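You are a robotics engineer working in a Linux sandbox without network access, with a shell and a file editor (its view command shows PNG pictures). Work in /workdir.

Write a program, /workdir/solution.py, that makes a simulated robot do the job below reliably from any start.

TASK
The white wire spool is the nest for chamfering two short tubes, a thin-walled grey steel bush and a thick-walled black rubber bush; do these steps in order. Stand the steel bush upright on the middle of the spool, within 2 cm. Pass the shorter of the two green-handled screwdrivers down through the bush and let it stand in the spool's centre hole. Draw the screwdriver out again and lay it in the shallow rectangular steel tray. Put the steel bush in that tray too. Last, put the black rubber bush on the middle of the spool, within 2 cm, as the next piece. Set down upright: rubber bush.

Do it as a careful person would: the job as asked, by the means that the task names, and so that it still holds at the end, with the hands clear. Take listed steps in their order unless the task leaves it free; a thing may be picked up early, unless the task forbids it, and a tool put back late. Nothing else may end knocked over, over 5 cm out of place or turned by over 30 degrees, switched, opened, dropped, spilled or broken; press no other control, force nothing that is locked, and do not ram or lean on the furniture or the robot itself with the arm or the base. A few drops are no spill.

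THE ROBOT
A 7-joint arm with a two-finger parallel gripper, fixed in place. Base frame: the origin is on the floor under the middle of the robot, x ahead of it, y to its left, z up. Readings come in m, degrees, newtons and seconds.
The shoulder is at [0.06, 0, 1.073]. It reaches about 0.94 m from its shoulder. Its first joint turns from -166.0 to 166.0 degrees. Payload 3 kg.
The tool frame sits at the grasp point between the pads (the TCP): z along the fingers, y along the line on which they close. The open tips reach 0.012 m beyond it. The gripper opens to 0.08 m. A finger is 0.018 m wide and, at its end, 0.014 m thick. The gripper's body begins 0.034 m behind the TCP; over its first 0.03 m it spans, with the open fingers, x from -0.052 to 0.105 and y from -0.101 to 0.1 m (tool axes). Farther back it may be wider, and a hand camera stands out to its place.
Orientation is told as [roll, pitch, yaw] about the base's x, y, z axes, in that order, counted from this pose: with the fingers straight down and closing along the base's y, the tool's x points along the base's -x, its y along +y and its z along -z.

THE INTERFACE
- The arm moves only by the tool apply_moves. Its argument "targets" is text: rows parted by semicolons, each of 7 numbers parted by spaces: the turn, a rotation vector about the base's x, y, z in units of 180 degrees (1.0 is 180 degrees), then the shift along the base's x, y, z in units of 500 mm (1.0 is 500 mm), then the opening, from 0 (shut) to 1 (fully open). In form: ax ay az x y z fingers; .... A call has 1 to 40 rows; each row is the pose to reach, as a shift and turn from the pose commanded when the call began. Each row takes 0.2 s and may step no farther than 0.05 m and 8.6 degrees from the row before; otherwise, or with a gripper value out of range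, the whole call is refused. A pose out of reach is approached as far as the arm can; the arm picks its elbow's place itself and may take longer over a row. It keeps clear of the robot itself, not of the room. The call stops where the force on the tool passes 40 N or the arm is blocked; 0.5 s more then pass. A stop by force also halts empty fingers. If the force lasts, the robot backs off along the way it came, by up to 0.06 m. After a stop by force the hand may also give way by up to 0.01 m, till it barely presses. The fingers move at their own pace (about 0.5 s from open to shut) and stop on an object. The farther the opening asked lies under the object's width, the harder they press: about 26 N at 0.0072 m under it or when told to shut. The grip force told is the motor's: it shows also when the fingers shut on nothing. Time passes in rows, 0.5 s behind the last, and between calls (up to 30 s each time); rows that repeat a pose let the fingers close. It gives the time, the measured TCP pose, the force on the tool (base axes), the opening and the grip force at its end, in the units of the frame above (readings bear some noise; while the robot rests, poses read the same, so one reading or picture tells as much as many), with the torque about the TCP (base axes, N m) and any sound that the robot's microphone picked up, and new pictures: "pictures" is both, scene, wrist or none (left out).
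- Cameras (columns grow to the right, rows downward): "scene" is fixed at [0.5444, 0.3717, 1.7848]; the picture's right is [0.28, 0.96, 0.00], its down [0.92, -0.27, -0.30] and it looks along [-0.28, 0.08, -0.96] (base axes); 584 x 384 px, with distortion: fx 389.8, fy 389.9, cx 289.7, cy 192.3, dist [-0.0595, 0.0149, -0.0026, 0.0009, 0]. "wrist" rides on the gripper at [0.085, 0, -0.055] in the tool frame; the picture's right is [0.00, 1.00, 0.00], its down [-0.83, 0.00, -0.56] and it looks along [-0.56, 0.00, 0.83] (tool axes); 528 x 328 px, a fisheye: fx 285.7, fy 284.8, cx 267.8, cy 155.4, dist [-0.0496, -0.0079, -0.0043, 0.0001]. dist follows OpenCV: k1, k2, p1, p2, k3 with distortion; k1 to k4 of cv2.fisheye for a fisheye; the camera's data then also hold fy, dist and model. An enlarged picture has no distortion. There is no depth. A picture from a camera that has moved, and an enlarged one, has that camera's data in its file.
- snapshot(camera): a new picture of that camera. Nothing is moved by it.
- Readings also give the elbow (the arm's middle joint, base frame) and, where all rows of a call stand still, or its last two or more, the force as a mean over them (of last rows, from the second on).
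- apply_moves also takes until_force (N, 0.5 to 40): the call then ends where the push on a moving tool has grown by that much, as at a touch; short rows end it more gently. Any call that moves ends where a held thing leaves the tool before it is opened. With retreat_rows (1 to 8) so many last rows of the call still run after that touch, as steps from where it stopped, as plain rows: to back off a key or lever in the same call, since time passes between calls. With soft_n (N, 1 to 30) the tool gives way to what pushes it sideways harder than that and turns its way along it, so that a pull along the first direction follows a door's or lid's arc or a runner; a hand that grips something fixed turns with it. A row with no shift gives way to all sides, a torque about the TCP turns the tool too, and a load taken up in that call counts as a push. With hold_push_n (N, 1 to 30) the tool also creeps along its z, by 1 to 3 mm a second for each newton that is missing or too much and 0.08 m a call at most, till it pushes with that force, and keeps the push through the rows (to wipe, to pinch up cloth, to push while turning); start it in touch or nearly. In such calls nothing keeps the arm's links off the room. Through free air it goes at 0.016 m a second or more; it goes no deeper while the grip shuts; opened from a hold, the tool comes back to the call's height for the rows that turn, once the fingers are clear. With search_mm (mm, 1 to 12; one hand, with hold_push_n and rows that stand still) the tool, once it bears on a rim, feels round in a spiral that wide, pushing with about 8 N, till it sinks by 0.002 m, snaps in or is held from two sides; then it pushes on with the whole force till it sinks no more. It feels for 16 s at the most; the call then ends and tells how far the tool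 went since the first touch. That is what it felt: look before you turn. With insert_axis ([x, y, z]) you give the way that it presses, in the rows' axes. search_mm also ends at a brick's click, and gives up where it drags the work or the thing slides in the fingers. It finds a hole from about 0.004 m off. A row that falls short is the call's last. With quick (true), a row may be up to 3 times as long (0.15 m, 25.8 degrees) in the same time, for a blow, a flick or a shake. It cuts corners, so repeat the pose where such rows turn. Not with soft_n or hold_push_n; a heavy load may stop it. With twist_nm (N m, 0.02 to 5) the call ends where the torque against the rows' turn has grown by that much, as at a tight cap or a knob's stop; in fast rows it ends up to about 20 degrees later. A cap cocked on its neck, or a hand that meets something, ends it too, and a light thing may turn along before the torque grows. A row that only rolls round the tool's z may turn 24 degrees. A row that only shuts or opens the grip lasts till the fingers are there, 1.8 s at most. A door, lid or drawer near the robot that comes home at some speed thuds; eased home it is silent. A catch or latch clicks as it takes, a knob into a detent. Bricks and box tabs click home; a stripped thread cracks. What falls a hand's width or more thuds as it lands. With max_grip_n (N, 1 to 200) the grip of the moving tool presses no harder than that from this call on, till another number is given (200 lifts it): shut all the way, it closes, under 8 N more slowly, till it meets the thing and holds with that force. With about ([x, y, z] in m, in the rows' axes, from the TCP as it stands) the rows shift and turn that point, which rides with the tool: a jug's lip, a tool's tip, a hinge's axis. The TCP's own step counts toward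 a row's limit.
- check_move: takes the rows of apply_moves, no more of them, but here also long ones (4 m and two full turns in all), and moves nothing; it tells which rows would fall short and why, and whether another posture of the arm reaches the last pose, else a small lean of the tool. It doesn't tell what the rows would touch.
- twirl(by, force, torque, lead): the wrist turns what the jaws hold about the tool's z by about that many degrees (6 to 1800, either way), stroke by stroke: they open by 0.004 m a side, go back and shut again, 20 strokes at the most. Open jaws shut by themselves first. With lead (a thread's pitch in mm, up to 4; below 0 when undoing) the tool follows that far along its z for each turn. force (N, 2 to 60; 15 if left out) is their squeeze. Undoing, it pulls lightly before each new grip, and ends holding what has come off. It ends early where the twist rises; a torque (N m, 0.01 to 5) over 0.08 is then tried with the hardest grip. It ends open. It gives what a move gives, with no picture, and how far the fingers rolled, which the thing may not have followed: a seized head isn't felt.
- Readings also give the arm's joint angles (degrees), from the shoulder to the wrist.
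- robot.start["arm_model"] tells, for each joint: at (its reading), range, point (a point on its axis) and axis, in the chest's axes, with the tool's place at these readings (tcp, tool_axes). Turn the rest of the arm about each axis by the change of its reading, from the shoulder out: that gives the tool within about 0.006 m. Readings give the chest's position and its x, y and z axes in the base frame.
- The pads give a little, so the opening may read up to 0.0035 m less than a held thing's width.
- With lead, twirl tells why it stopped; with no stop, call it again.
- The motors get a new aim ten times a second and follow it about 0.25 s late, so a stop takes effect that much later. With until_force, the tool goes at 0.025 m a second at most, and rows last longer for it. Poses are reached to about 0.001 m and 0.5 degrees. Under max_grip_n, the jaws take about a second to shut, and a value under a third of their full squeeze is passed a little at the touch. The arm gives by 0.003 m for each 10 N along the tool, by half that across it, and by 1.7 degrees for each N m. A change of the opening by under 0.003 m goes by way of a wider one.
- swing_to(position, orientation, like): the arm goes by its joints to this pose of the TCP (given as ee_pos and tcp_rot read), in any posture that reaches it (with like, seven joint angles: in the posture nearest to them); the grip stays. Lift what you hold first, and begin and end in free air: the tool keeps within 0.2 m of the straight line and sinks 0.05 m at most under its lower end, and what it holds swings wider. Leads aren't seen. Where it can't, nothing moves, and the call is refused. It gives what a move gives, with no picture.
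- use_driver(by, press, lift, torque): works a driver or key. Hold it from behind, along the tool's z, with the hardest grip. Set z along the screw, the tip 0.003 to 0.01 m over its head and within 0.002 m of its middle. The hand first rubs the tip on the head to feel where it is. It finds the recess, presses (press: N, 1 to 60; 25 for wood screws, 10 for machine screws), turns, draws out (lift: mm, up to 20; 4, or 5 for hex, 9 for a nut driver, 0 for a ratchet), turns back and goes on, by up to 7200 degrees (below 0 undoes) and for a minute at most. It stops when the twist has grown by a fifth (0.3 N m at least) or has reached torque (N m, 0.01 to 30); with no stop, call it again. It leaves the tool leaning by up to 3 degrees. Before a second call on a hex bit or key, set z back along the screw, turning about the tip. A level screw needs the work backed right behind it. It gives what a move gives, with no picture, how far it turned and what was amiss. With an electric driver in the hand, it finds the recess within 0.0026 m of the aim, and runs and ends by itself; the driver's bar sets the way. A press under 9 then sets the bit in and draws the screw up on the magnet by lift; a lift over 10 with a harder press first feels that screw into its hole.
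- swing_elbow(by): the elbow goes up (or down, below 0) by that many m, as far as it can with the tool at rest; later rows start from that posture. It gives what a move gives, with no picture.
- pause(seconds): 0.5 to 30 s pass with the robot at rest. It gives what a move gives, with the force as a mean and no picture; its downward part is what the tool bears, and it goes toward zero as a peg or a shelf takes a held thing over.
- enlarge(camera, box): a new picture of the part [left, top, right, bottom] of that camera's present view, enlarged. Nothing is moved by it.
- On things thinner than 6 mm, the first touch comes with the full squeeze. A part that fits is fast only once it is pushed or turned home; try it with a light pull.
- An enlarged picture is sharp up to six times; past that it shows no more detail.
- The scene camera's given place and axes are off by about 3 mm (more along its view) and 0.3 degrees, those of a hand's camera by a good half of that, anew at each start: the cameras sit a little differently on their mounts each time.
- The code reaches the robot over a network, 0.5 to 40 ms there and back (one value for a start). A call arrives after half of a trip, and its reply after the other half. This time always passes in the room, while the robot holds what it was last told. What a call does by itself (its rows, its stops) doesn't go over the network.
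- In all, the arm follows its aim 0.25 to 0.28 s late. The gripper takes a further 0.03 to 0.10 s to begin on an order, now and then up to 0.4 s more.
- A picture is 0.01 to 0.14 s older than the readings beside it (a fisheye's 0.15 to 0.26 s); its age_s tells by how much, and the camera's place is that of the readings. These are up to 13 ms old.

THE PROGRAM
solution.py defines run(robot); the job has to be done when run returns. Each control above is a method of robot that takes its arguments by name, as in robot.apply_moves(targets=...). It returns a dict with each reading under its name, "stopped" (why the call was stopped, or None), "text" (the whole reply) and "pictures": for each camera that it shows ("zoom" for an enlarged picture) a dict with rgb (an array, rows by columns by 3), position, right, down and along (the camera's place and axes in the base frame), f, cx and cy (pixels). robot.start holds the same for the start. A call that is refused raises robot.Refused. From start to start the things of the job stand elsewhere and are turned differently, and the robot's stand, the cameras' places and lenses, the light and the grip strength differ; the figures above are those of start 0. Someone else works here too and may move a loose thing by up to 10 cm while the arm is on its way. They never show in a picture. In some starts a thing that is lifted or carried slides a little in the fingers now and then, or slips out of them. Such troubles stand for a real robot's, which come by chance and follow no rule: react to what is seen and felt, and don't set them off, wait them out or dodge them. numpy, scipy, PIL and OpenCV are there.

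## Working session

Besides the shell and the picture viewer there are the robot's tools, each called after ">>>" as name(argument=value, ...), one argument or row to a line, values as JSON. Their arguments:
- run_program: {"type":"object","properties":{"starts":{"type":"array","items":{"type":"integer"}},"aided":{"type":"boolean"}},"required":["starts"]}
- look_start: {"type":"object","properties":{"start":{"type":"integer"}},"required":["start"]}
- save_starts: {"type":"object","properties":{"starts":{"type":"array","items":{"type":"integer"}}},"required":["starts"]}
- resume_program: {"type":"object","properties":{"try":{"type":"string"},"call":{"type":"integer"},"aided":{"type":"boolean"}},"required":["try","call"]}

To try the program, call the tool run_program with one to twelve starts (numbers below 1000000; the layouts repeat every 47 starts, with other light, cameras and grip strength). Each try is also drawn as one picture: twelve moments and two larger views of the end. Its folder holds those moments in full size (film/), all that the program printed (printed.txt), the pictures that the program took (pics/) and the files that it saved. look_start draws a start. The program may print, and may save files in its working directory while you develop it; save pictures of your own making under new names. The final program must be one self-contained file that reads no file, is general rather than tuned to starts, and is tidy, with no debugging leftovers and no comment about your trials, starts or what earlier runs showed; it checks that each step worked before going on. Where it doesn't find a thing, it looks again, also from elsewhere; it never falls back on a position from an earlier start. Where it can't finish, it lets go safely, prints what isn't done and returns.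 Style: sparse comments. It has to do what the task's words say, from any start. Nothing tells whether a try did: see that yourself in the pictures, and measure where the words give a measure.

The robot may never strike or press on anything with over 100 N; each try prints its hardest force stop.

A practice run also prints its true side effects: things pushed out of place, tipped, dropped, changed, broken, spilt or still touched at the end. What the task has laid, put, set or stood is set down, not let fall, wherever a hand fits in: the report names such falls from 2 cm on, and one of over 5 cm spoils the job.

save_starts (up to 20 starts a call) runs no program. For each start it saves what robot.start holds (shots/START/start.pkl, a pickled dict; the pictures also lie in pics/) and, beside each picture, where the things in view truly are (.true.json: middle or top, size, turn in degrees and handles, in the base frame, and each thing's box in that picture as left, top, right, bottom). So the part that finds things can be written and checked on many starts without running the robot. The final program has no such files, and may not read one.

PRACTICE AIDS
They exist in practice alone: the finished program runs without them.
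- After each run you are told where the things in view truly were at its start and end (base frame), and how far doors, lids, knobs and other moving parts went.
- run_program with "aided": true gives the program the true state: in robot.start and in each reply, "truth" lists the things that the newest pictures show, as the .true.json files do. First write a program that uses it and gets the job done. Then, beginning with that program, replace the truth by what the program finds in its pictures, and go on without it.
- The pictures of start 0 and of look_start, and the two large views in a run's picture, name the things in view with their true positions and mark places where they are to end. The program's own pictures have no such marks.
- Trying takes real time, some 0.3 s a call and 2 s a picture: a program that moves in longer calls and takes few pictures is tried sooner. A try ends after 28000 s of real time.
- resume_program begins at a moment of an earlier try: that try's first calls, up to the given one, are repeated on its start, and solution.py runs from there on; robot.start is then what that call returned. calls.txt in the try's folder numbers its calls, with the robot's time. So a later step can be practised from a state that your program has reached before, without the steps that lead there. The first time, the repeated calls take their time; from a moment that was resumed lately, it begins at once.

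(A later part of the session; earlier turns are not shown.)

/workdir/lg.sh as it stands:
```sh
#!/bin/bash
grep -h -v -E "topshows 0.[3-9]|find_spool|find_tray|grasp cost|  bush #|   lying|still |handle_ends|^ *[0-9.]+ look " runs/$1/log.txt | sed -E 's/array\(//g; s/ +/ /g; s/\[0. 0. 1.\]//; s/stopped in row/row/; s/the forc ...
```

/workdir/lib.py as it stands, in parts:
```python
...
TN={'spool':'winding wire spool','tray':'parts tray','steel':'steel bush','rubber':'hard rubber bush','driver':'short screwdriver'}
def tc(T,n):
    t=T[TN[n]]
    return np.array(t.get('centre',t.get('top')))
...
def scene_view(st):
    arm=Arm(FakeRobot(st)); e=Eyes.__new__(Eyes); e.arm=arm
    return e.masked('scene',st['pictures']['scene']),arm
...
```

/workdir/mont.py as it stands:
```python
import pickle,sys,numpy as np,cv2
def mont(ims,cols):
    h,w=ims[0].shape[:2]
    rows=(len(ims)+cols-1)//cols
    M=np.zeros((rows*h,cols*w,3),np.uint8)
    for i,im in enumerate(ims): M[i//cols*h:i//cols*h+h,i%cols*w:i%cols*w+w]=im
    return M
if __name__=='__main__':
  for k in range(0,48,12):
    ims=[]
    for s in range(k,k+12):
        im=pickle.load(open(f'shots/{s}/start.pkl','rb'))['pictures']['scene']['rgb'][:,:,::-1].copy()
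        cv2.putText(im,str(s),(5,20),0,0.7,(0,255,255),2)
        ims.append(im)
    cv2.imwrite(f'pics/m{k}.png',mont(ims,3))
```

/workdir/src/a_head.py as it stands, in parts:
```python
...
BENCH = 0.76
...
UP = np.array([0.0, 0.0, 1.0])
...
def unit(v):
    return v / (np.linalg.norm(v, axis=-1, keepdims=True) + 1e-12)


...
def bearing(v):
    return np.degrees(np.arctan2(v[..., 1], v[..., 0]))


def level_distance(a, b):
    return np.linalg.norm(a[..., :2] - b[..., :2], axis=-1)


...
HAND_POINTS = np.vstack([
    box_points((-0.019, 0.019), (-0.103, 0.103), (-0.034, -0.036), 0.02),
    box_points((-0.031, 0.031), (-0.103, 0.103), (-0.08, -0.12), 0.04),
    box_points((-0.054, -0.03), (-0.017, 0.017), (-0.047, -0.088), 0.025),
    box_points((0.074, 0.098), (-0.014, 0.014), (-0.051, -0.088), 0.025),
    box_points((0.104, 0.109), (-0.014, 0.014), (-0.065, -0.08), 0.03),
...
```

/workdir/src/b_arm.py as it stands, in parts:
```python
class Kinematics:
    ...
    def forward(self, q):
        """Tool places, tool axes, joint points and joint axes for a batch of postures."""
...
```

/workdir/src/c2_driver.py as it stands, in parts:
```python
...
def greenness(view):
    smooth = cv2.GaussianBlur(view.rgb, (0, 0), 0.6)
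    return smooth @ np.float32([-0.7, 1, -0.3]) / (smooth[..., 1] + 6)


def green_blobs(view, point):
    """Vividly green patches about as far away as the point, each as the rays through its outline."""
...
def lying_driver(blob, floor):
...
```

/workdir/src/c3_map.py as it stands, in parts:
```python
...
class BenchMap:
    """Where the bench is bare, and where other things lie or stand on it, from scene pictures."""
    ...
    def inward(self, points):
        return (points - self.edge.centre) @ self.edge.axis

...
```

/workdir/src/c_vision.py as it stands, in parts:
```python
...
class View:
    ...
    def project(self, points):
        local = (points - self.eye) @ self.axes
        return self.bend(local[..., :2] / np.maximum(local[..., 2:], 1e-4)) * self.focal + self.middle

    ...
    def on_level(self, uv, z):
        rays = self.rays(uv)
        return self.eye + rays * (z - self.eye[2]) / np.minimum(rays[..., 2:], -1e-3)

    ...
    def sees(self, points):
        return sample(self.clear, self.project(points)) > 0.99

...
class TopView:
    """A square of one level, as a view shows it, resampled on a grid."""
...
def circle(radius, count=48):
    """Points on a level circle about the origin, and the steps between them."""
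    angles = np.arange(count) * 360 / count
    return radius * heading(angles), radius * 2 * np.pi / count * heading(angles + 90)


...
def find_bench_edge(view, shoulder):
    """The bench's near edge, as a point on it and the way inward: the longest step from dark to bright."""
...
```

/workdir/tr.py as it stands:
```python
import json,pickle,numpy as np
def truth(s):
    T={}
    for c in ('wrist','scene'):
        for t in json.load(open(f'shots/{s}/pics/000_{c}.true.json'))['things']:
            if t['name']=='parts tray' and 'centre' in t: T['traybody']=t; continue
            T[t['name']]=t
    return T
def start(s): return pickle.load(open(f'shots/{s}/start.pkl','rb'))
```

View /workdir/pics/a.png

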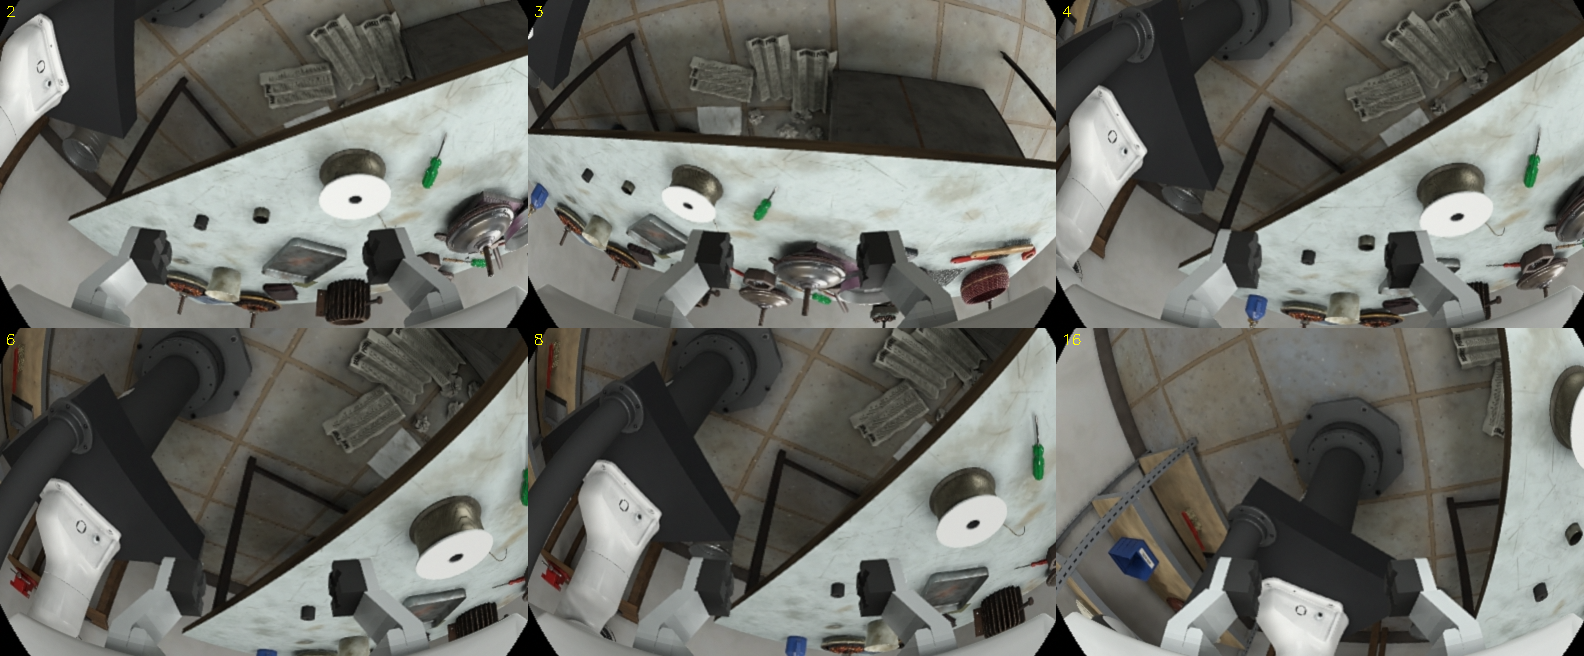

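```bash
cd /workdir && python -c "
from lib import *
ims=[]
for i in (26,39,45,3,29,37):
    s=start(i); v,_=scene_view(s); im=s['pictures']['scene']['rgb'][:,:,::-1].copy()
    for z in np.arange(.74,1.6,.1):
        uv=v.project(np.array([-0.12,0.19,z])); cv2.circle(im,tuple(uv.round().astype(int)),2,(0,0,255),-1)
    cv2.putText(im,str(i),(5,20),0,0.7,(0,255,255),2); ims.append(im)
cv2.imwrite('pics/a.png',mont(ims,3))
s=start(23); v,_=scene_view(s); print(v.on_level(np.array([[404.,45]]),.74))
"
```

```text
[[-0.16   0.166  0.74 ]]
```

View /workdir/pics/a.png

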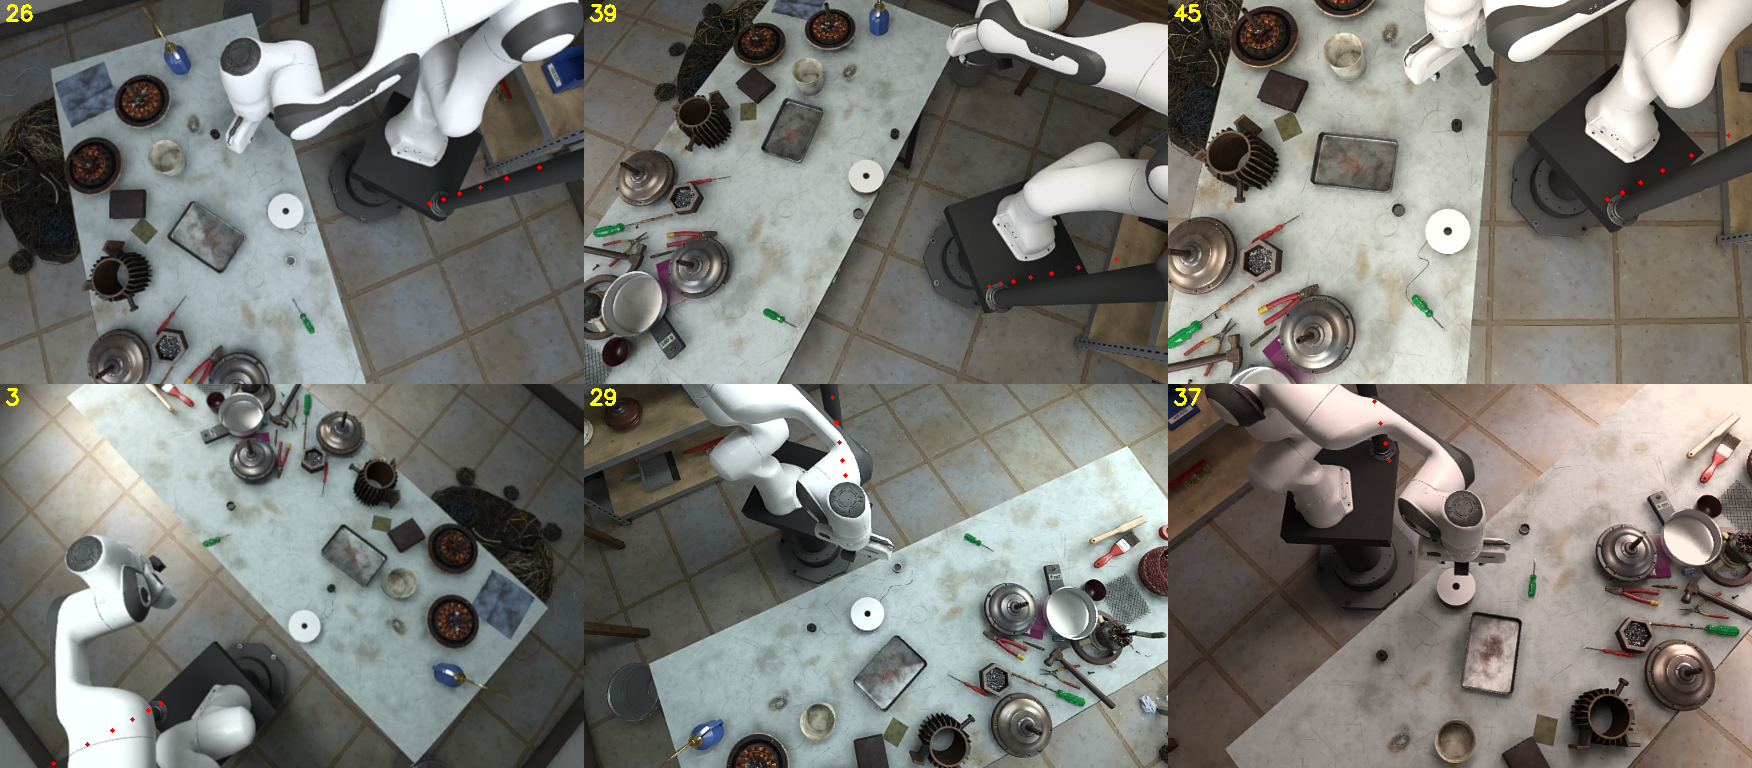

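```bash
cd /workdir && cat > t40.py <<'E'
from lib import *
ims=[]
for i in (23,26,39,45,17,25):
    s=start(i); v,arm=scene_view(s); top=TopView(v,np.array([0,0.1,.74]),.4,.0016)
    im=np.exp(top.log)-12; im=(255*(im.clip(0,255)/255)**.6).astype(np.uint8)[:,:,::-1].copy()
    for g in np.arange(-.4,.41,.1):
        k=int((g+.4)/.0016); cv2.line(im,(k,0),(k,500),(0,160,255) if abs(g)>.01 else (0,0,255),1); cv2.line(im,(0,k),(500,k),(0,160,255) if abs(g+.1)>.01 else (0,0,255),1)
    P=arm.kinematics.forward(arm.joints[None])[2][0]
    pts=((P[:,:2]-[0,.1]+.4)/.0016).astype(np.int32); cv2.polylines(im,[pts],False,(0,255,0),2)
    cv2.putText(im,str(i),(5,20),0,0.7,(0,255,255),2); ims.append(im[:500,:500])
cv2.imwrite('pics/a.png',mont(ims,3))
E
python t40.py
```

```text
(no output)
```

View /workdir/pics/a.png

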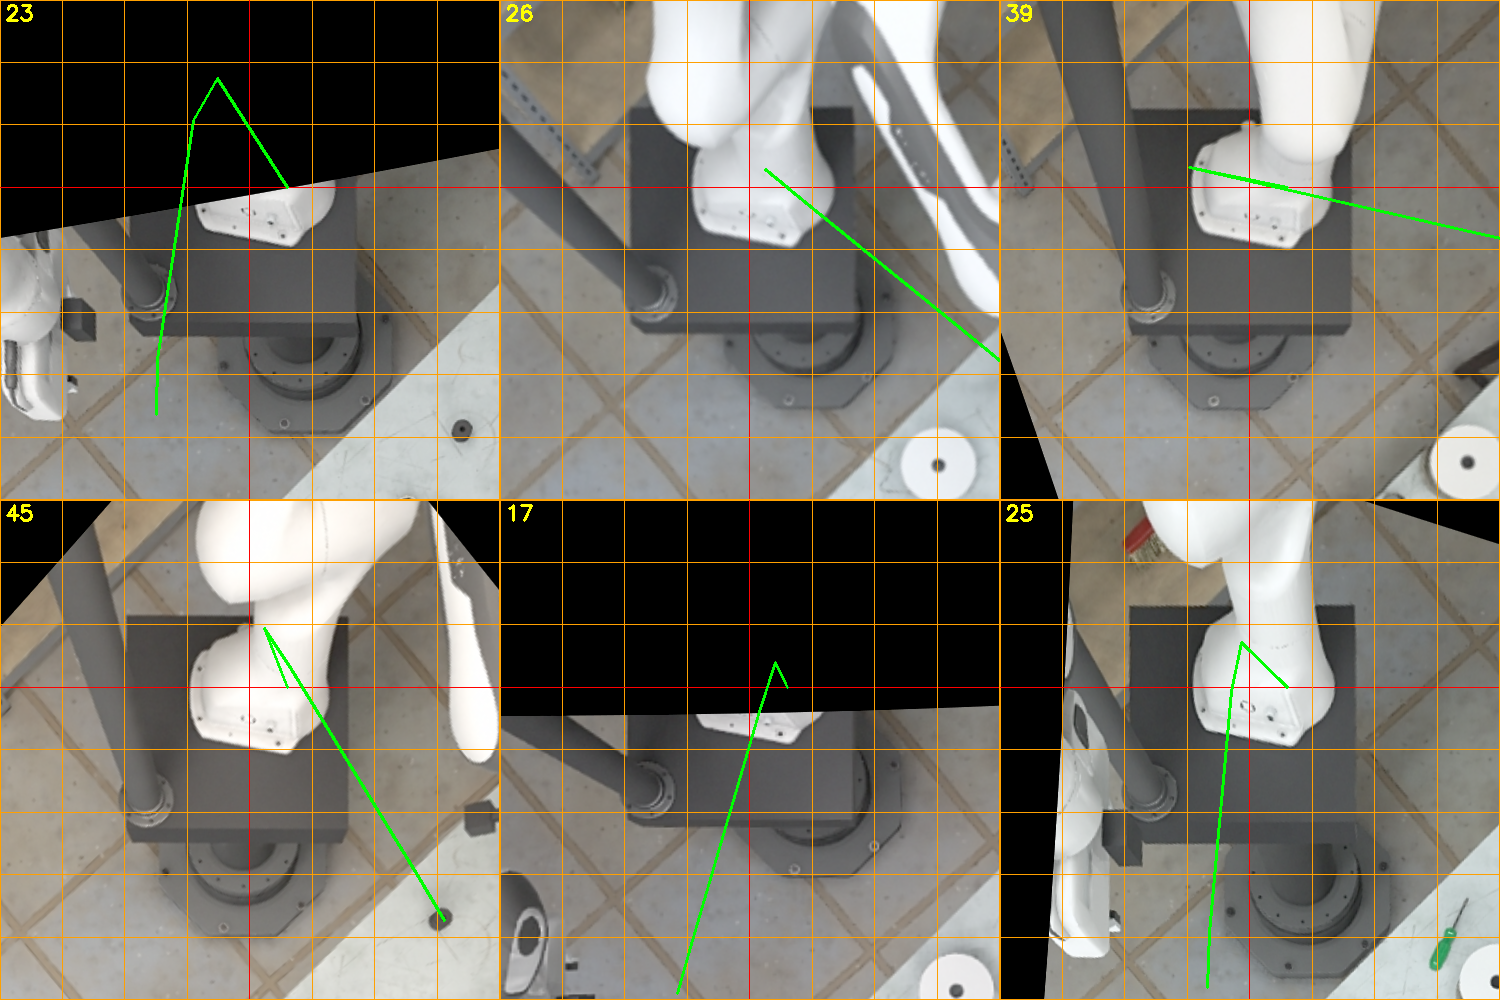

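```bash
cd /workdir && python -c "
from lib import *
for i in range(47,60):
    s=start(i); t=start(i-47); print(i, np.round(s['ee_pos'],2), np.round(s['joint angles']), '|',np.round(t['ee_pos'],2), np.round(t['joint angles']))
    T=truth(i) if callable(truth) else None
" 2>&1 | head -20; sed -n 1,30p tr.py; cat build.sh
```

```text
47 [0.38 0.28 1.08] [ 40. -22.   1. 140.   0.  62.  41.] | [0.06 0.4  1.11] [ 72. -29.  16. 141.   9.  67.  83.]
48 [ 0.34 -0.15  1.07] [-12. -44. -14. 157. -11.  66. -18.] | [ 0.37 -0.07  1.11] [ -2. -44.  -9. 152.  -6.  72.  -6.]
49 [0.16 0.4  1.09] [ 75. -25.   1. 141.   0.  64.  76.] | [0.07 0.5  1.07] [ 68.  -8.  20. 127.   3.  60.  87.]
50 [ 0.47 -0.08  1.03] [-10. -20.  -1. 146.  -0.  54. -10.] | [0.24 0.39 1.1 ] [ 65. -21.   1. 137.   0.  64.  65.]
51 [0.18 0.39 1.13] [ 73. -26.   1. 136.   0.  70.  73.] | [-0.01  0.41  1.07] [ 58. -29.  39. 142.  20.  63.  84.]
52 [0.01 0.41 1.09] [ 63. -30.  30. 141.  16.  66.  83.] | [-0.07  0.46  1.13] [ 63. -19.  39. 126.  13.  70.  96.]
53 [0.23 0.33 1.05] [ 62. -30.   1. 152.   1.  58.  63.] | [0.43 0.21 1.12] [ 29. -24.   1. 136.   0.  67.  30.]
54 [0.46 0.11 1.04] [ 16. -20.   0. 146.   0.  55.  15.] | [0.52 0.21 1.1 ] [ 25.  -9.   0. 125.   0.  64.  25.]
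55 [0.13 0.4  1.06] [ 78. -25.   2. 146.   1.  58.  79.] | [0.11 0.48 1.08] [ 73. -11.  11. 130.   2.  61.  82.]
56 [0.4  0.24 1.04] [ 35. -20.   0. 145.   0.  56.  36.] | [0.28 0.39 1.12] [ 82. -20. -20. 131.  -7.  68.  66.]
57 [0.14 0.42 1.11] [ 78. -24.   1. 136.   0.  67.  79.] | [0.19 0.34 1.11] [ 68. -35.   1. 147.   1.  68.  69.]
58 [0.14 0.45 1.07] [ 78. -16.   1. 136.   0.  60.  79.] | [0.4  0.25 1.12] [ 36. -24.   1. 136.   0.  67.  36.]
59 [0.03 0.49 1.1 ] [ 50. -14.  41. 126.  10.  65.  86.] | [0.37 0.24 1.1 ] [ 39. -30.  -1. 144.  -1.  66.  38.]
import json,pickle,numpy as np
def truth(s):
    T={}
    for c in ('wrist','scene'):
        for t in json.load(open(f'shots/{s}/pics/000_{c}.true.json'))['things']:
            if t['name']=='parts tray' and 'centre' in t: T['traybody']=t; continue
            T[t['name']]=t
    return T
def start(s): return pickle.load(open(f'shots/{s}/start.pkl','rb'))
#!/bin/bash
cd /workdir
cat src/a_head.py src/b_arm.py src/c_vision.py src/c2_driver.py src/c3_map.py src/d_job.py "$@" > solution.py && python -c "import ast;ast.parse(open('solution.py').read())" && wc -l solution.py
```

>>> save_starts(
  starts=[70,117,164,211,258,74,121,168,64,111,72,119,52,99,62,109],
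)

```text
shots/70: start.pkl, pics/000_scene.true.json, pics/000_wrist.true.json
shots/117: start.pkl, pics/000_scene.true.json, pics/000_wrist.true.json
shots/164: start.pkl, pics/000_scene.true.json, pics/000_wrist.true.json
shots/211: start.pkl, pics/000_scene.true.json, pics/000_wrist.true.json
shots/258: start.pkl, pics/000_scene.true.json, pics/000_wrist.true.json
shots/74: start.pkl, pics/000_scene.true.json, pics/000_wrist.true.json
shots/121: start.pkl, pics/000_scene.true.json, pics/000_wrist.true.json
shots/168: start.pkl, pics/000_scene.true.json, pics/000_wrist.true.json
shots/64: start.pkl, pics/000_scene.true.json, pics/000_wrist.true.json
shots/111: start.pkl, pics/000_scene.true.json, pics/000_wrist.true.json
shots/72: start.pkl, pics/000_scene.true.json, pics/000_wrist.true.json
shots/119: start.pkl, pics/000_scene.true.json, pics/000_wrist.true.json
shots/52: start.pkl, pics/000_scene.true.json, pics/000_wrist.true.json
shots/99: start.pkl, pics/000_scene.true.json, pics/000_wrist.true.json
shots/62: start.pkl, pics/000_scene.true.json, pics/000_wrist.true.json
shots/109: start.pkl, pics/000_scene.true.json, pics/000_wrist.true.json
```

```bash
cd /workdir && python -c "
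from lib import *
for i in (23,70,117,164,211,258,27,74,121,168,17,64,111,25,72,119,5,52,99,15,62,109):
    s=start(i); T=truth(i); v,arm=scene_view(s); e=find_bench_edge(v,arm.kinematics.shoulder)
    print(i, np.round(s['ee_pos'],2), np.round(s['joint angles']), 'edge',e.centre[:2],round(float(bearing(e.axis))),[ (n,tc(T,n)[:2].round(2).tolist()) for n in ('spool','driver') if TN[n] in T])
"
```

```text
23 [-0.15  0.36  1.07] [ 57. -41.  56. 140.  35.  70.  91.] edge [0.307 0.252] 46 [('spool', [0.08, 0.63]), ('driver', [-0.0, 0.75])]
70 [0.17 0.52 1.1 ] [ 77.  -4.   0. 119.   0.  65.  78.] edge [0.311 0.255] 46 [('spool', [0.08, 0.63]), ('driver', [-0.0, 0.75])]
117 [-0.17  0.36  1.12] [ 64. -39.  49. 135.  29.  75.  97.] edge [0.306 0.252] 46 [('spool', [0.08, 0.63]), ('driver', [-0.0, 0.75])]
164 [0.09 0.49 1.03] [ 70.  -7.  16. 133.   2.  54.  85.] edge [0.31  0.248] 45 [('spool', [0.08, 0.63]), ('driver', [-0.0, 0.75])]
211 [0.36 0.33 1.03] [ 49. -15.  -2. 142.  -1.  53.  48.] edge [0.306 0.238] 44 [('spool', [0.08, 0.63]), ('driver', [-0.0, 0.75])]
258 [0.19 0.39 1.07] [ 71. -24.   1. 143.   0.  61.  72.] edge [0.301 0.243] 45 [('spool', [0.08, 0.63]), ('driver', [-0.0, 0.75])]
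27 [0.24 0.34 1.06] [ 62. -29.   1. 148.   0.  60.  62.] edge [ 0.392 -0.   ] 0 [('spool', [0.48, 0.13]), ('driver', [0.45, 0.69])]
74 [0.39 0.13 1.06] [ 25. -35.  -4. 153.  -2.  62.  23.] edge [0.392 0.001] 0 [('spool', [0.48, 0.13]), ('driver', [0.45, 0.69])]
121 [0.4  0.01 1.06] [  6. -38.  -3. 156.  -2.  62.   4.] edge [0.393 0.002] 0 [('spool', [0.48, 0.13]), ('driver', [0.45, 0.69])]
168 [0.43 0.19 1.07] [ 26. -23.   1. 142.   0.  61.  26.] edge [0.383 0.   ] 0 [('spool', [0.48, 0.13]), ('driver', [0.45, 0.69])]
17 [-0.12  0.49  1.1 ] [ 65.  -8.  43. 121.   6.  65. 105.] edge [0.374 0.319] 46 [('spool', [0.33, 0.49]), ('driver', [0.03, 0.74])]
64 [0.38 0.38 1.07] [ 50.  -8.   0. 128.   0.  60.  50.] edge [0.384 0.324] 45 [('spool', [0.33, 0.49]), ('driver', [0.03, 0.74])]
111 [-0.03  0.45  1.1 ] [ 51. -23.  46. 131.  18.  66.  87.] edge [0.375 0.318] 45 [('spool', [0.33, 0.49]), ('driver', [0.03, 0.74])]
25 [-0.07  0.48  1.11] [ 45. -19.  55. 123.  17.  69.  92.] edge [0.345 0.285] 45 [('spool', [0.38, 0.5]), ('driver', [0.31, 0.4])]
72 [0.2  0.45 1.11] [ 72. -14.   0. 129.   0.  65.  73.] edge [0.337 0.285] 46 [('spool', [0.38, 0.5]), ('driver', [0.31, 0.4])]
119 [0.19 0.44 1.03] [ 73. -12.   1. 139.   0.  53.  74.] edge [0.34  0.282] 45 [('spool', [0.38, 0.5]), ('driver', [0.31, 0.4])]
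5 [-0.07  0.46  1.13] [ 63. -19.  39. 126.  13.  70.  96.] edge [0.334 0.274] 45 [('spool', [0.33, 0.62]), ('driver', [-0.0, 0.71])]
52 [0.01 0.41 1.09] [ 63. -30.  30. 141.  16.  66.  83.] edge [0.338 0.277] 45 [('spool', [0.33, 0.62]), ('driver', [-0.0, 0.71])]
99 [0.04 0.41 1.09] [ 65. -28.  25. 141.  13.  65.  82.] edge [0.343 0.279] 44 [('spool', [0.33, 0.62]), ('driver', [-0.0, 0.71])]
15 [-0.05  0.48  1.05] [ 51. -12.  50. 131.  11.  57.  95.] edge [0.334 0.274] 45 [('spool', [0.15, 0.6]), ('driver', [-0.01, 0.76])]
62 [0.38 0.37 1.1 ] [ 49. -11.   1. 126.   0.  64.  50.] edge [0.338 0.278] 45 [('spool', [0.15, 0.6]), ('driver', [-0.01, 0.76])]
109 [0.19 0.39 1.04] [ 72. -22.   0. 146.   0.  56.  72.] edge [0.345 0.298] 46 [('spool', [0.15, 0.6]), ('driver', [-0.01, 0.76])]
```

```bash
cd /workdir && cat > t41.py <<'E'
from lib import *
K=Kinematics(start(23)); MAST=np.array([-.16,.168,0])
def spheres(q):
    p,R,P,A=K.forward(q); C=[];r=[]
    def add(c,rad): C.append(c); r.append(rad)
    for k in np.linspace(0,1,5): add(P[:,1]*(1-k)+P[:,2]*k,.07)
    for k in (-.06,0,.06): add(P[:,3]+k*A[:,3],.065)
    for s in (.22,.27,.32): add(P[:,4]-s*A[:,4],.06)
    for s in np.linspace(0,.19,6): add(P[:,4]-s*A[:,4]+.08*A[:,5],.035)
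    for k in (0,.06): add(P[:,4]+k*A[:,5],.055)
    for k in (-.08,-.03,.03,.08): add(P[:,6]+k*A[:,6],.05)
    for h in HAND_POINTS[::3]: add(p+R@h,.005)
    add(p,.04)
    return np.stack(C,1),np.array(r)
def clear(q):
    C,r=spheres(q); return (level_distance(C,MAST)-r-.027).min(1), (level_distance(C,K.shoulder)+r).max(1), (C[...,2]+r).max(1),(C[...,2]-r).min(1)
def side(q):
    P=K.forward(q[None])[2][0]; return np.cross(unit((P[4]-P[3])*[1,1,0]),MAST-P[3])[2]
if __name__=='__main__':
    import os
    for i in sorted(int(d) for d in os.listdir('shots')):
        q=np.radians(start(i)['joint angles']); c=clear(q[None])[0][0]
        if c<.07: print(i,'clear %.3f side %.3f'%(c,side(q)),np.degrees(q).round())
    for i in (23,117):
        q0=np.array(start(i)['joint angles'])
        for via in ([[70,-40,70,125,35,70,90],[110,-35,50,70,20,20,90],[45,-35,0,70,0,20,45],[45,-25,0,135,0,65,45]],
                    [[65,-35,75,120,35,70,90],[100,-35,70,65,0,10,90],[45,-35,0,65,0,10,45],[45,-25,0,135,0,65,45]]):
            Q=np.radians([q0]+via); print(i)
            for a,b in zip(Q,Q[1:]):
                c=clear(np.linspace(a,b,12)); print('  ',c[0].round(2),'r %.2f top %.2f low %.2f'%(c[1].max(),c[2].max(),c[3].min()), K.forward(b[None])[0][0], K.forward(b[None])[1][0][:,2].round(2))
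E
python t41.py
```

```text
0 clear 0.045 side 0.192 [ 72. -29.  16. 141.   9.  67.  83.]
1 clear 0.042 side 0.167 [ -2. -44.  -9. 152.  -6.  72.  -6.]
4 clear -0.022 side 0.132 [ 58. -29.  39. 142.  20.  63.  84.]
5 clear -0.023 side 0.125 [ 63. -19.  39. 126.  13.  70.  96.]
14 clear 0.065 side 0.196 [  7. -37.  -3. 156.  -2.  61.   6.]
15 clear 0.018 side 0.145 [ 51. -12.  50. 131.  11.  57.  95.]
17 clear -0.001 side 0.132 [ 65.  -8.  43. 121.   6.  65. 105.]
23 clear 0.003 side 0.028 [ 57. -41.  56. 140.  35.  70.  91.]
24 clear 0.018 side 0.162 [ 60. -22.  33. 137.  13.  62.  85.]
25 clear -0.012 side 0.116 [ 45. -19.  55. 123.  17.  69.  92.]
44 clear 0.032 side 0.132 [-10. -45. -14. 148. -10.  76. -18.]
48 clear 0.025 side 0.123 [-12. -44. -14. 157. -11.  66. -18.]
52 clear 0.002 side 0.154 [ 63. -30.  30. 141.  16.  66.  83.]
59 clear 0.055 side 0.175 [ 50. -14.  41. 126.  10.  65.  86.]
99 clear 0.022 side 0.172 [ 65. -28.  25. 141.  13.  65.  82.]
111 clear -0.015 side 0.128 [ 51. -23.  46. 131.  18.  66.  87.]
117 clear 0.000 side 0.029 [ 64. -39.  49. 135.  29.  75.  97.]
121 clear 0.062 side 0.191 [  6. -38.  -3. 156.  -2.  62.   4.]
23
   [0.   0.02 0.02 0.01 0.02 0.02 0.03 0.04 0.05 0.06 0.07 0.09] r 0.60 top 1.44 low 1.00 [-0.377  0.248  1.098] [ 0.    0.11 -0.99]
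   [0.09 0.11 0.13 0.15 0.16 0.18 0.18 0.18 0.18 0.18 0.18 0.18] r 0.66 top 1.90 low 1.00 [-0.378 -0.182  1.806] [-0.94  0.13  0.33]
   [ 0.18  0.18  0.16  0.09  0.02 -0.03 -0.05 -0.03  0.03  0.07  0.11  0.13] r 0.51 top 1.99 low 1.00 [0.172 0.112 1.932] [0.58 0.58 0.57]
   [0.13 0.13 0.13 0.13 0.13 0.13 0.13 0.13 0.13 0.12 0.12 0.12] r 0.56 top 1.99 low 1.00 [0.368 0.308 1.142] [ 0.06  0.06 -1.  ]
23
   [0.   0.02 0.02 0.02 0.03 0.03 0.04 0.05 0.06 0.07 0.08 0.09] r 0.63 top 1.45 low 1.00 [-0.404  0.255  1.1  ] [-0.03  0.05 -1.  ]
   [0.09 0.11 0.14 0.16 0.18 0.18 0.18 0.18 0.18 0.18 0.18 0.18] r 0.70 top 1.83 low 1.00 [-0.429 -0.326  1.752] [-0.92 -0.04  0.4 ]
   [ 0.18  0.18  0.18  0.18  0.11  0.04 -0.02 -0.03 -0.01  0.04  0.09  0.13] r 0.63 top 2.01 low 1.00 [0.111 0.051 1.968] [0.45 0.45 0.77]
   [0.13 0.13 0.13 0.13 0.13 0.13 0.13 0.13 0.13 0.12 0.12 0.12] r 0.57 top 2.01 low 1.00 [0.368 0.308 1.142] [ 0.06  0.06 -1.  ]
117
   [0.   0.01 0.01 0.01 0.01 0.02 0.03 0.04 0.05 0.06 0.07 0.09] r 0.60 top 1.47 low 1.00 [-0.377  0.248  1.098] [ 0.    0.11 -0.99]
   [0.09 0.11 0.13 0.15 0.16 0.18 0.18 0.18 0.18 0.18 0.18 0.18] r 0.66 top 1.90 low 1.00 [-0.378 -0.182  1.806] [-0.94  0.13  0.33]
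   [ 0.18  0.18  0.16  0.09  0.02 -0.03 -0.05 -0.03  0.03  0.07  0.11  0.13] r 0.51 top 1.99 low 1.00 [0.172 0.112 1.932] [0.58 0.58 0.57]
   [0.13 0.13 0.13 0.13 0.13 0.13 0.13 0.13 0.13 0.12 0.12 0.12] r 0.56 top 1.99 low 1.00 [0.368 0.308 1.142] [ 0.06  0.06 -1.  ]
117
   [0.   0.02 0.02 0.02 0.02 0.03 0.04 0.05 0.06 0.07 0.08 0.09] r 0.63 top 1.47 low 1.00 [-0.404  0.255  1.1  ] [-0.03  0.05 -1.  ]
   [0.09 0.11 0.14 0.16 0.18 0.18 0.18 0.18 0.18 0.18 0.18 0.18] r 0.70 top 1.83 low 1.00 [-0.429 -0.326  1.752] [-0.92 -0.04  0.4 ]
   [ 0.18  0.18  0.18  0.18  0.11  0.04 -0.02 -0.03 -0.01  0.04  0.09  0.13] r 0.63 top 2.01 low 1.00 [0.111 0.051 1.968] [0.45 0.45 0.77]
   [0.13 0.13 0.13 0.13 0.13 0.13 0.13 0.13 0.13 0.12 0.12 0.12] r 0.57 top 2.01 low 1.00 [0.368 0.308 1.142] [ 0.06  0.06 -1.  ]
```

```bash
cd /workdir && cat > t42.py <<'E'
from t41 import *
starts=[np.array(start(i)['joint angles']) for i in (23,117)]+[np.array([66,-30,55,128,22,70,100.]),np.array([60,-48,52,146,38,72,92.])]
END=np.array([45,-25,0,135,0,65,45.])
def paths(x):
    V=x.reshape(-1,7)
    first=np.vstack([np.linspace(s,V[0],10) for s in starts]); rest=np.vstack([np.linspace(a,b,14) for a,b in zip(V,[*V[1:],END])])
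    return np.radians(first),np.radians(rest)
def cost(x):
    a,b=paths(x); c,r,t,l=clear(np.vstack([a,b])); n=len(a)
    c0=c[:n].reshape(len(starts),10); need=c0[:,:1]+np.linspace(0,1,10)*(.06-c0[:,:1])
    V=x.reshape(-1,7)
    lim=np.maximum(0,np.degrees(K.low)+20-V).sum()+np.maximum(0,V-np.degrees(K.high)+20).sum()+np.maximum(0,V[:,5]-115).sum()
    return 30*np.maximum(0,need-c0).max()+30*max(0,.06-c[n:].min())+3*max(r.max(),.55)+2*max(t.max(),1.6)+.002*np.abs(np.diff(np.vstack([starts[0],V,END]),axis=0)).sum()+.05*lim
rng=np.random.default_rng(0); best=None
for x in ([[70,-40,65,135,35,70,90],[110,-45,20,110,20,100,90],[80,-55,0,100,0,110,60]],[[70,-40,70,125,35,70,90],[110,-35,50,70,20,90,90],[45,-35,0,70,0,90,45]]):
    x=np.array(x,float).ravel(); f=cost(x)
    for k in range(9000):
        y=x+rng.normal(size=len(x))*(rng.random(len(x))<.25)*rng.choice([2,5,12]); g=cost(y)
        if g<f: x,f=y,g
    x=(x/5).round()*5; print(f,cost(x)); print(x.reshape(-1,7).astype(int).tolist())
    Q=np.radians([starts[0],*x.reshape(-1,7),END])
    for a,b in zip(Q,Q[1:]):
        c=clear(np.linspace(a,b,12)); print('  ',c[0].round(2),'r %.2f top %.2f'%(c[1].max(),c[2].max()), K.forward(b[None])[0][0], K.forward(b[None])[1][0][:,2].round(2))
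E
time python t42.py
```

```text
6.255672607881102 6.391717004619721
[[60, -30, 95, 115, 35, 100, 95], [110, -80, 25, 115, 5, 110, 95], [85, -80, 0, 120, 0, 110, 65]]
   [0.   0.01 0.02 0.03 0.03 0.05 0.06 0.07 0.09 0.1  0.11 0.13] r 0.59 top 1.44 [-0.388  0.07   1.03 ] [ 0.41 -0.38 -0.83]
   [0.13 0.15 0.15 0.14 0.13 0.12 0.11 0.1  0.09 0.09 0.09 0.1 ] r 0.59 top 1.60 [-0.121 -0.025  1.409] [ 0.01  0.62 -0.79]
   [0.1  0.09 0.08 0.07 0.07 0.07 0.07 0.09 0.1  0.12 0.14 0.16] r 0.40 top 1.63 [0.066 0.066 1.421] [ 0.04  0.5  -0.87]
   [0.16 0.13 0.12 0.13 0.12 0.13 0.13 0.13 0.14 0.15 0.13 0.12] r 0.53 top 1.63 [0.368 0.308 1.142] [ 0.06  0.06 -1.  ]
6.118310363600393 6.282733844306528
[[50, -45, 75, 110, 30, 110, 95], [75, -80, 35, 100, 25, 110, 60], [75, -80, 0, 110, 25, 110, 45]]
   [0.   0.02 0.02 0.02 0.03 0.04 0.04 0.05 0.05 0.06 0.07 0.08] r 0.57 top 1.44 [-0.305  0.236  1.126] [ 0.37 -0.27 -0.89]
   [0.08 0.08 0.08 0.08 0.08 0.08 0.08 0.08 0.09 0.1  0.11 0.13] r 0.57 top 1.59 [-0.284  0.018  1.406] [ 0.12  0.65 -0.75]
   [0.13 0.11 0.1  0.09 0.08 0.07 0.07 0.07 0.07 0.07 0.08 0.1 ] r 0.48 top 1.67 [-0.03   0.03   1.492] [-0.24  0.65 -0.72]
   [0.1  0.08 0.11 0.11 0.13 0.13 0.14 0.14 0.14 0.15 0.13 0.12] r 0.53 top 1.67 [0.368 0.308 1.142] [ 0.06  0.06 -1.  ]
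real	0m40.557s
user	0m37.559s
sys	0m0.093s
```

```bash
cd /workdir && grep -l DRAWCLEAR runs/01[0-9]*/log.txt; echo; grep -c SWING runs/01[0-9]*/log.txt | grep -v ":0"; echo; grep -c CHECK runs/01[2-9]*/log.txt | grep -v ":0"; ./lg.sh 018_start27 | head -40; cat runs/018_start27/printed.txt
```

```text
runs/018_start23/log.txt


runs/017_start23/log.txt:110
runs/018_start23/log.txt:399
 0.0 find spool #-1 True [0.483 0.129 0.815] [-2.4 2.1] tilt 0 [0.76, 0.815]
 0.0 find tray #-1 True [0.68 0.118 0.785] [-0.37 0.93 0. ] [-5.6 2.4] tilt None None
 0.0 find driver #-1 False 
 0.0 survey ['spool', 'tray', 'steel', 'rubber', 'driver'] missing ['driver', 'steel'] [('spool', [-2.4, 2.1])), ('tray', [-5.6, 2.4])), ('rubber', [-2.2, 1.3, 0. ]))]
 0.0 search ['driver', 'steel'] (25s)
 8.0 find driver #12 False 
 8.0 survey ['driver', 'steel'] missing ['driver', 'steel'] []
 19.6 find driver #24 False 
 19.6 survey ['driver', 'steel'] missing ['driver'] [('steel', [-3.2, 1.3, 0. ]))]
 29.2 find driver #27 False 
 32.5 find driver #28 False 
 36.6 find driver #29 False 
 40.4 find driver #30 False 
 43.7 find driver #31 False 
 46.7 find driver #32 False 
 49.6 find driver #33 False 
 49.6 leave (99s)
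 53.1 end (102s)
Giving up: the short screwdriver could not be found.
Not done: the job could not be begun.
```

```bash
cd /workdir && cat > t43.py <<'E'
from lib import *
import os
ids=sorted(int(d) for d in os.listdir('shots'))
for i in ids:
    s=start(i); T=truth(i); v,arm=scene_view(s)
    if TN['driver'] not in T: print(i,'no truth'); continue
    c=tc(T,'driver'); e=find_bench_edge(v,arm.kinematics.shoulder); m=BenchMap(e)
    uv=v.project(c); g=greenness(v); u,w=uv.round().astype(int)
    gm=g[max(0,w-15):w+15,max(0,u-15):u+15]
    fits=[lying_driver(b,BENCH) for b in green_blobs(v,m.middle)]
    fits=[(round(f[0],2),round(float(level_distance(f[1].centre,c)),3),round(float(level_distance(f[1].centre,m.middle)),2),round(float(level_distance(f[1].centre,arm.kinematics.shoulder)),2)) for f in fits if f[0]>.15]
    print(i,'u %.2f v %.2f'%((c-e.centre)@np.cross(UP,e.axis),m.inward(c)),'dist mid %.2f sh %.2f'%(level_distance(c,m.middle),level_distance(c,arm.kinematics.shoulder)),'sees',v.sees(c[None])[0],'g %.2f'%(gm.max() if gm.size else 0),[tuple(map(float,f)) for f in fits])
E
python t43.py
```

```text
0 u 0.50 v 0.05 dist mid 0.56 sh 0.67 sees True g 0.72 [(0.99, 0.044, 0.61, 0.68), (0.63, 0.673, 0.77, 1.28)]
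1 u 0.47 v 0.15 dist mid 0.50 sh 0.67 sees True g 0.64 [(1.01, 0.041, 0.46, 0.66)]
2 u 0.57 v 0.14 dist mid 0.59 sh 0.79 sees True g 0.60 [(1.01, 0.041, 0.62, 0.82)]
3 u 0.49 v 0.06 dist mid 0.54 sh 0.62 sees True g 0.59 [(0.56, 0.7, 0.8, 1.26), (0.91, 0.037, 0.58, 0.62)]
4 u 0.29 v 0.21 dist mid 0.30 sh 0.71 sees True g 0.64 [(0.97, 0.039, 0.3, 0.67)]
5 u 0.55 v 0.07 dist mid 0.59 sh 0.72 sees True g 0.69 [(1.01, 0.03, 0.57, 0.72), (0.43, 0.684, 0.84, 1.33)]
6 u 0.32 v 0.14 dist mid 0.35 sh 0.63 sees True g 0.66 [(0.96, 0.044, 0.35, 0.58), (0.76, 0.622, 0.71, 1.25)]
7 u 0.29 v 0.02 dist mid 0.40 sh 0.55 sees True g 0.66 [(0.96, 0.037, 0.43, 0.57), (0.4, 0.789, 0.75, 1.34)]
8 u 0.44 v 0.02 dist mid 0.52 sh 0.58 sees True g 0.77 [(1.02, 0.035, 0.56, 0.6)]
9 u 0.58 v 0.03 dist mid 0.64 sh 0.74 sees True g 0.74 [(1.02, 0.041, 0.61, 0.7)]
10 u 0.42 v 0.20 dist mid 0.43 sh 0.77 sees True g 0.71 [(1.0, 0.037, 0.43, 0.81)]
11 u 0.19 v 0.16 dist mid 0.23 sh 0.63 sees True g 0.73 [(1.03, 0.042, 0.27, 0.63)]
12 u 0.37 v 0.19 dist mid 0.39 sh 0.69 sees True g 0.72 [(1.01, 0.032, 0.42, 0.7)]
13 u 0.35 v 0.07 dist mid 0.42 sh 0.57 sees True g 0.75 [(0.43, 0.693, 0.72, 1.24), (1.0, 0.034, 0.4, 0.59)]
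14 u 0.46 v 0.07 dist mid 0.51 sh 0.61 sees True g 0.73 [(1.01, 0.037, 0.55, 0.62)]
15 u 0.59 v 0.10 dist mid 0.62 sh 0.76 sees True g 0.73 [(0.99, 0.035, 0.64, 0.8)]
16 u 0.56 v 0.09 dist mid 0.60 sh 0.70 sees True g 0.66 [(1.02, 0.036, 0.58, 0.72)]
17 u 0.54 v 0.05 dist mid 0.59 sh 0.74 sees True g 0.71 [(0.97, 0.04, 0.62, 0.72)]
18 u 0.31 v 0.19 dist mid 0.33 sh 0.70 sees True g 0.74 [(1.01, 0.039, 0.32, 0.74)]
19 u 0.19 v 0.10 dist mid 0.27 sh 0.58 sees True g 0.74 [(1.01, 0.04, 0.3, 0.59)]
20 u 0.37 v 0.06 dist mid 0.45 sh 0.63 sees True g 0.69 [(1.03, 0.038, 0.45, 0.67)]
21 u 0.45 v 0.12 dist mid 0.49 sh 0.73 sees True g 0.71 [(0.97, 0.037, 0.52, 0.72)]
22 u 0.37 v 0.05 dist mid 0.45 sh 0.54 sees True g 0.73 [(1.0, 0.028, 0.47, 0.56)]
23 u 0.57 v 0.14 dist mid 0.59 sh 0.75 sees True g 0.71 [(1.0, 0.04, 0.57, 0.76)]
24 u 0.31 v 0.13 dist mid 0.35 sh 0.65 sees True g 0.73 [(0.95, 0.032, 0.39, 0.66), (0.37, 0.672, 0.75, 1.32)]
25 u 0.11 v 0.06 dist mid 0.26 sh 0.48 sees True g 0.74 [(1.03, 0.036, 0.26, 0.5)]
26 u 0.49 v 0.13 dist mid 0.52 sh 0.72 sees True g 0.66 [(0.99, 0.031, 0.55, 0.73)]
27 u 0.69 v 0.06 dist mid 0.73 sh 0.79 sees True g 0.77 [(1.02, 0.037, 0.7, 0.75)]
28 u 0.30 v 0.07 dist mid 0.38 sh 0.56 sees True g 0.68 [(1.0, 0.041, 0.42, 0.58)]
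29 u 0.60 v 0.12 dist mid 0.63 sh 0.79 sees True g 0.71 [(0.97, 0.05, 0.61, 0.74), (0.39, 0.618, 0.74, 1.28)]
30 u 0.36 v 0.20 dist mid 0.37 sh 0.70 sees True g 0.71 [(1.03, 0.044, 0.36, 0.74)]
31 u 0.42 v 0.04 dist mid 0.50 sh 0.61 sees True g 0.68 [(0.78, 0.687, 0.74, 1.26)]
32 u 0.46 v 0.06 dist mid 0.52 sh 0.65 sees True g 0.71 [(1.02, 0.045, 0.47, 0.62)]
33 u 0.53 v 0.06 dist mid 0.59 sh 0.70 sees True g 0.73 [(0.98, 0.034, 0.6, 0.68), (0.41, 0.674, 0.75, 1.29)]
34 u 0.41 v 0.26 dist mid 0.42 sh 0.82 sees True g 0.69 [(1.03, 0.04, 0.43, 0.8)]
35 u 0.57 v 0.03 dist mid 0.63 sh 0.67 sees True g 0.70 [(1.05, 0.042, 0.6, 0.63)]
36 u 0.51 v 0.08 dist mid 0.55 sh 0.70 sees True g 0.74 [(1.01, 0.026, 0.58, 0.71)]
37 u 0.32 v 0.23 dist mid 0.33 sh 0.70 sees True g 0.70 [(1.01, 0.043, 0.29, 0.7), (0.42, 0.578, 0.74, 1.28)]
38 u 0.24 v 0.18 dist mid 0.27 sh 0.58 sees True g 0.72 [(1.0, 0.04, 0.25, 0.61)]
39 u 0.63 v 0.07 dist mid 0.67 sh 0.82 sees True g 0.75 [(0.42, 0.635, 0.77, 1.33), (0.98, 0.037, 0.66, 0.85)]
40 u 0.38 v 0.08 dist mid 0.44 sh 0.61 sees True g 0.67 [(0.99, 0.036, 0.41, 0.6), (0.65, 0.698, 0.78, 1.3)]
41 u 0.30 v 0.24 dist mid 0.31 sh 0.69 sees True g 0.68 [(0.92, 0.037, 0.3, 0.65), (0.7, 0.525, 0.68, 1.22)]
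42 u 0.51 v 0.12 dist mid 0.54 sh 0.71 sees True g 0.70 [(1.01, 0.039, 0.58, 0.73)]
43 u 0.36 v 0.06 dist mid 0.44 sh 0.61 sees True g 0.70 [(1.01, 0.034, 0.41, 0.62)]
44 u 0.61 v 0.09 dist mid 0.64 sh 0.77 sees True g 0.78 [(1.01, 0.03, 0.62, 0.77)]
45 u 0.59 v 0.11 dist mid 0.62 sh 0.75 sees True g 0.67 [(0.99, 0.034, 0.59, 0.75), (0.55, 0.604, 0.8, 1.26)]
46 u 0.37 v 0.09 dist mid 0.43 sh 0.57 sees True g 0.72 [(0.99, 0.037, 0.45, 0.6)]
47 u 0.50 v 0.05 dist mid 0.56 sh 0.67 sees True g 0.71 [(1.01, 0.034, 0.59, 0.68), (0.54, 0.687, 0.77, 1.3)]
48 u 0.47 v 0.15 dist mid 0.50 sh 0.67 sees True g 0.68 [(1.01, 0.045, 0.45, 0.65)]
49 u 0.57 v 0.15 dist mid 0.59 sh 0.79 sees True g 0.73 [(1.02, 0.038, 0.63, 0.82)]
50 u 0.49 v 0.05 dist mid 0.55 sh 0.62 sees True g 0.71 [(1.03, 0.04, 0.57, 0.61)]
51 u 0.28 v 0.20 dist mid 0.29 sh 0.71 sees True g 0.68 [(0.96, 0.038, 0.31, 0.67), (0.36, 0.637, 0.78, 1.34)]
52 u 0.55 v 0.07 dist mid 0.60 sh 0.72 sees True g 0.77 [(1.0, 0.034, 0.57, 0.73), (0.4, 0.694, 0.85, 1.34)]
53 u 0.32 v 0.15 dist mid 0.35 sh 0.63 sees True g 0.74 [(1.03, 0.04, 0.35, 0.59)]
54 u 0.29 v 0.03 dist mid 0.40 sh 0.55 sees True g 0.72 [(1.02, 0.041, 0.44, 0.56)]
55 u 0.44 v 0.03 dist mid 0.52 sh 0.58 sees True g 0.71 [(1.01, 0.04, 0.56, 0.6), (0.58, 0.711, 0.74, 1.23)]
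56 u 0.58 v 0.03 dist mid 0.64 sh 0.74 sees True g 0.70 [(1.02, 0.032, 0.62, 0.71)]
57 u 0.42 v 0.21 dist mid 0.43 sh 0.78 sees True g 0.68 [(0.85, 0.035, 0.43, 0.8)]
58 u 0.20 v 0.16 dist mid 0.25 sh 0.63 sees True g 0.70 [(1.02, 0.036, 0.28, 0.64)]
59 u 0.37 v 0.19 dist mid 0.39 sh 0.69 sees True g 0.70 [(0.97, 0.039, 0.43, 0.7)]
62 u 0.59 v 0.10 dist mid 0.62 sh 0.76 sees True g 0.73 [(0.92, 0.034, 0.64, 0.8), (0.41, 0.643, 0.83, 1.33)]
64 u 0.55 v 0.04 dist mid 0.60 sh 0.74 sees True g 0.65 [(0.98, 0.032, 0.63, 0.73)]
70 u 0.57 v 0.13 dist mid 0.59 sh 0.75 sees True g 0.74 [(1.01, 0.044, 0.56, 0.76)]
72 u 0.10 v 0.07 dist mid 0.25 sh 0.48 sees True g 0.76 [(1.02, 0.036, 0.26, 0.5)]
74 u 0.69 v 0.06 dist mid 0.73 sh 0.79 sees True g 0.71 [(1.0, 0.047, 0.69, 0.75), (0.38, 0.653, 0.77, 1.23)]
99 u 0.55 v 0.06 dist mid 0.60 sh 0.72 sees True g 0.70 [(1.03, 0.041, 0.57, 0.73)]
109 u 0.58 v 0.09 dist mid 0.61 sh 0.76 sees True g 0.69 [(1.01, 0.041, 0.62, 0.8)]
111 u 0.54 v 0.05 dist mid 0.60 sh 0.74 sees True g 0.69 [(0.97, 0.039, 0.62, 0.72), (0.64, 0.664, 0.8, 1.34)]
117 u 0.57 v 0.14 dist mid 0.59 sh 0.75 sees True g 0.68 [(0.96, 0.043, 0.56, 0.76), (0.44, 0.609, 0.83, 1.29)]
119 u 0.11 v 0.07 dist mid 0.25 sh 0.48 sees True g 0.72 [(1.01, 0.037, 0.26, 0.5)]
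121 u 0.69 v 0.06 dist mid 0.73 sh 0.79 sees True g 0.76 [(0.38, 0.665, 0.78, 1.25), (1.0, 0.036, 0.69, 0.76)]
164 u 0.57 v 0.13 dist mid 0.60 sh 0.75 sees True g 0.68 [(1.02, 0.042, 0.57, 0.76)]
168 u 0.69 v 0.07 dist mid 0.73 sh 0.79 sees True g 0.75 [(1.0, 0.039, 0.7, 0.75)]
211 u 0.58 v 0.13 dist mid 0.61 sh 0.75 sees True g 0.75 [(1.0, 0.04, 0.58, 0.76)]
258 u 0.57 v 0.14 dist mid 0.59 sh 0.75 sees True g 0.73 [(0.41, 0.59, 0.82, 1.27), (0.97, 0.032, 0.57, 0.76)]
```

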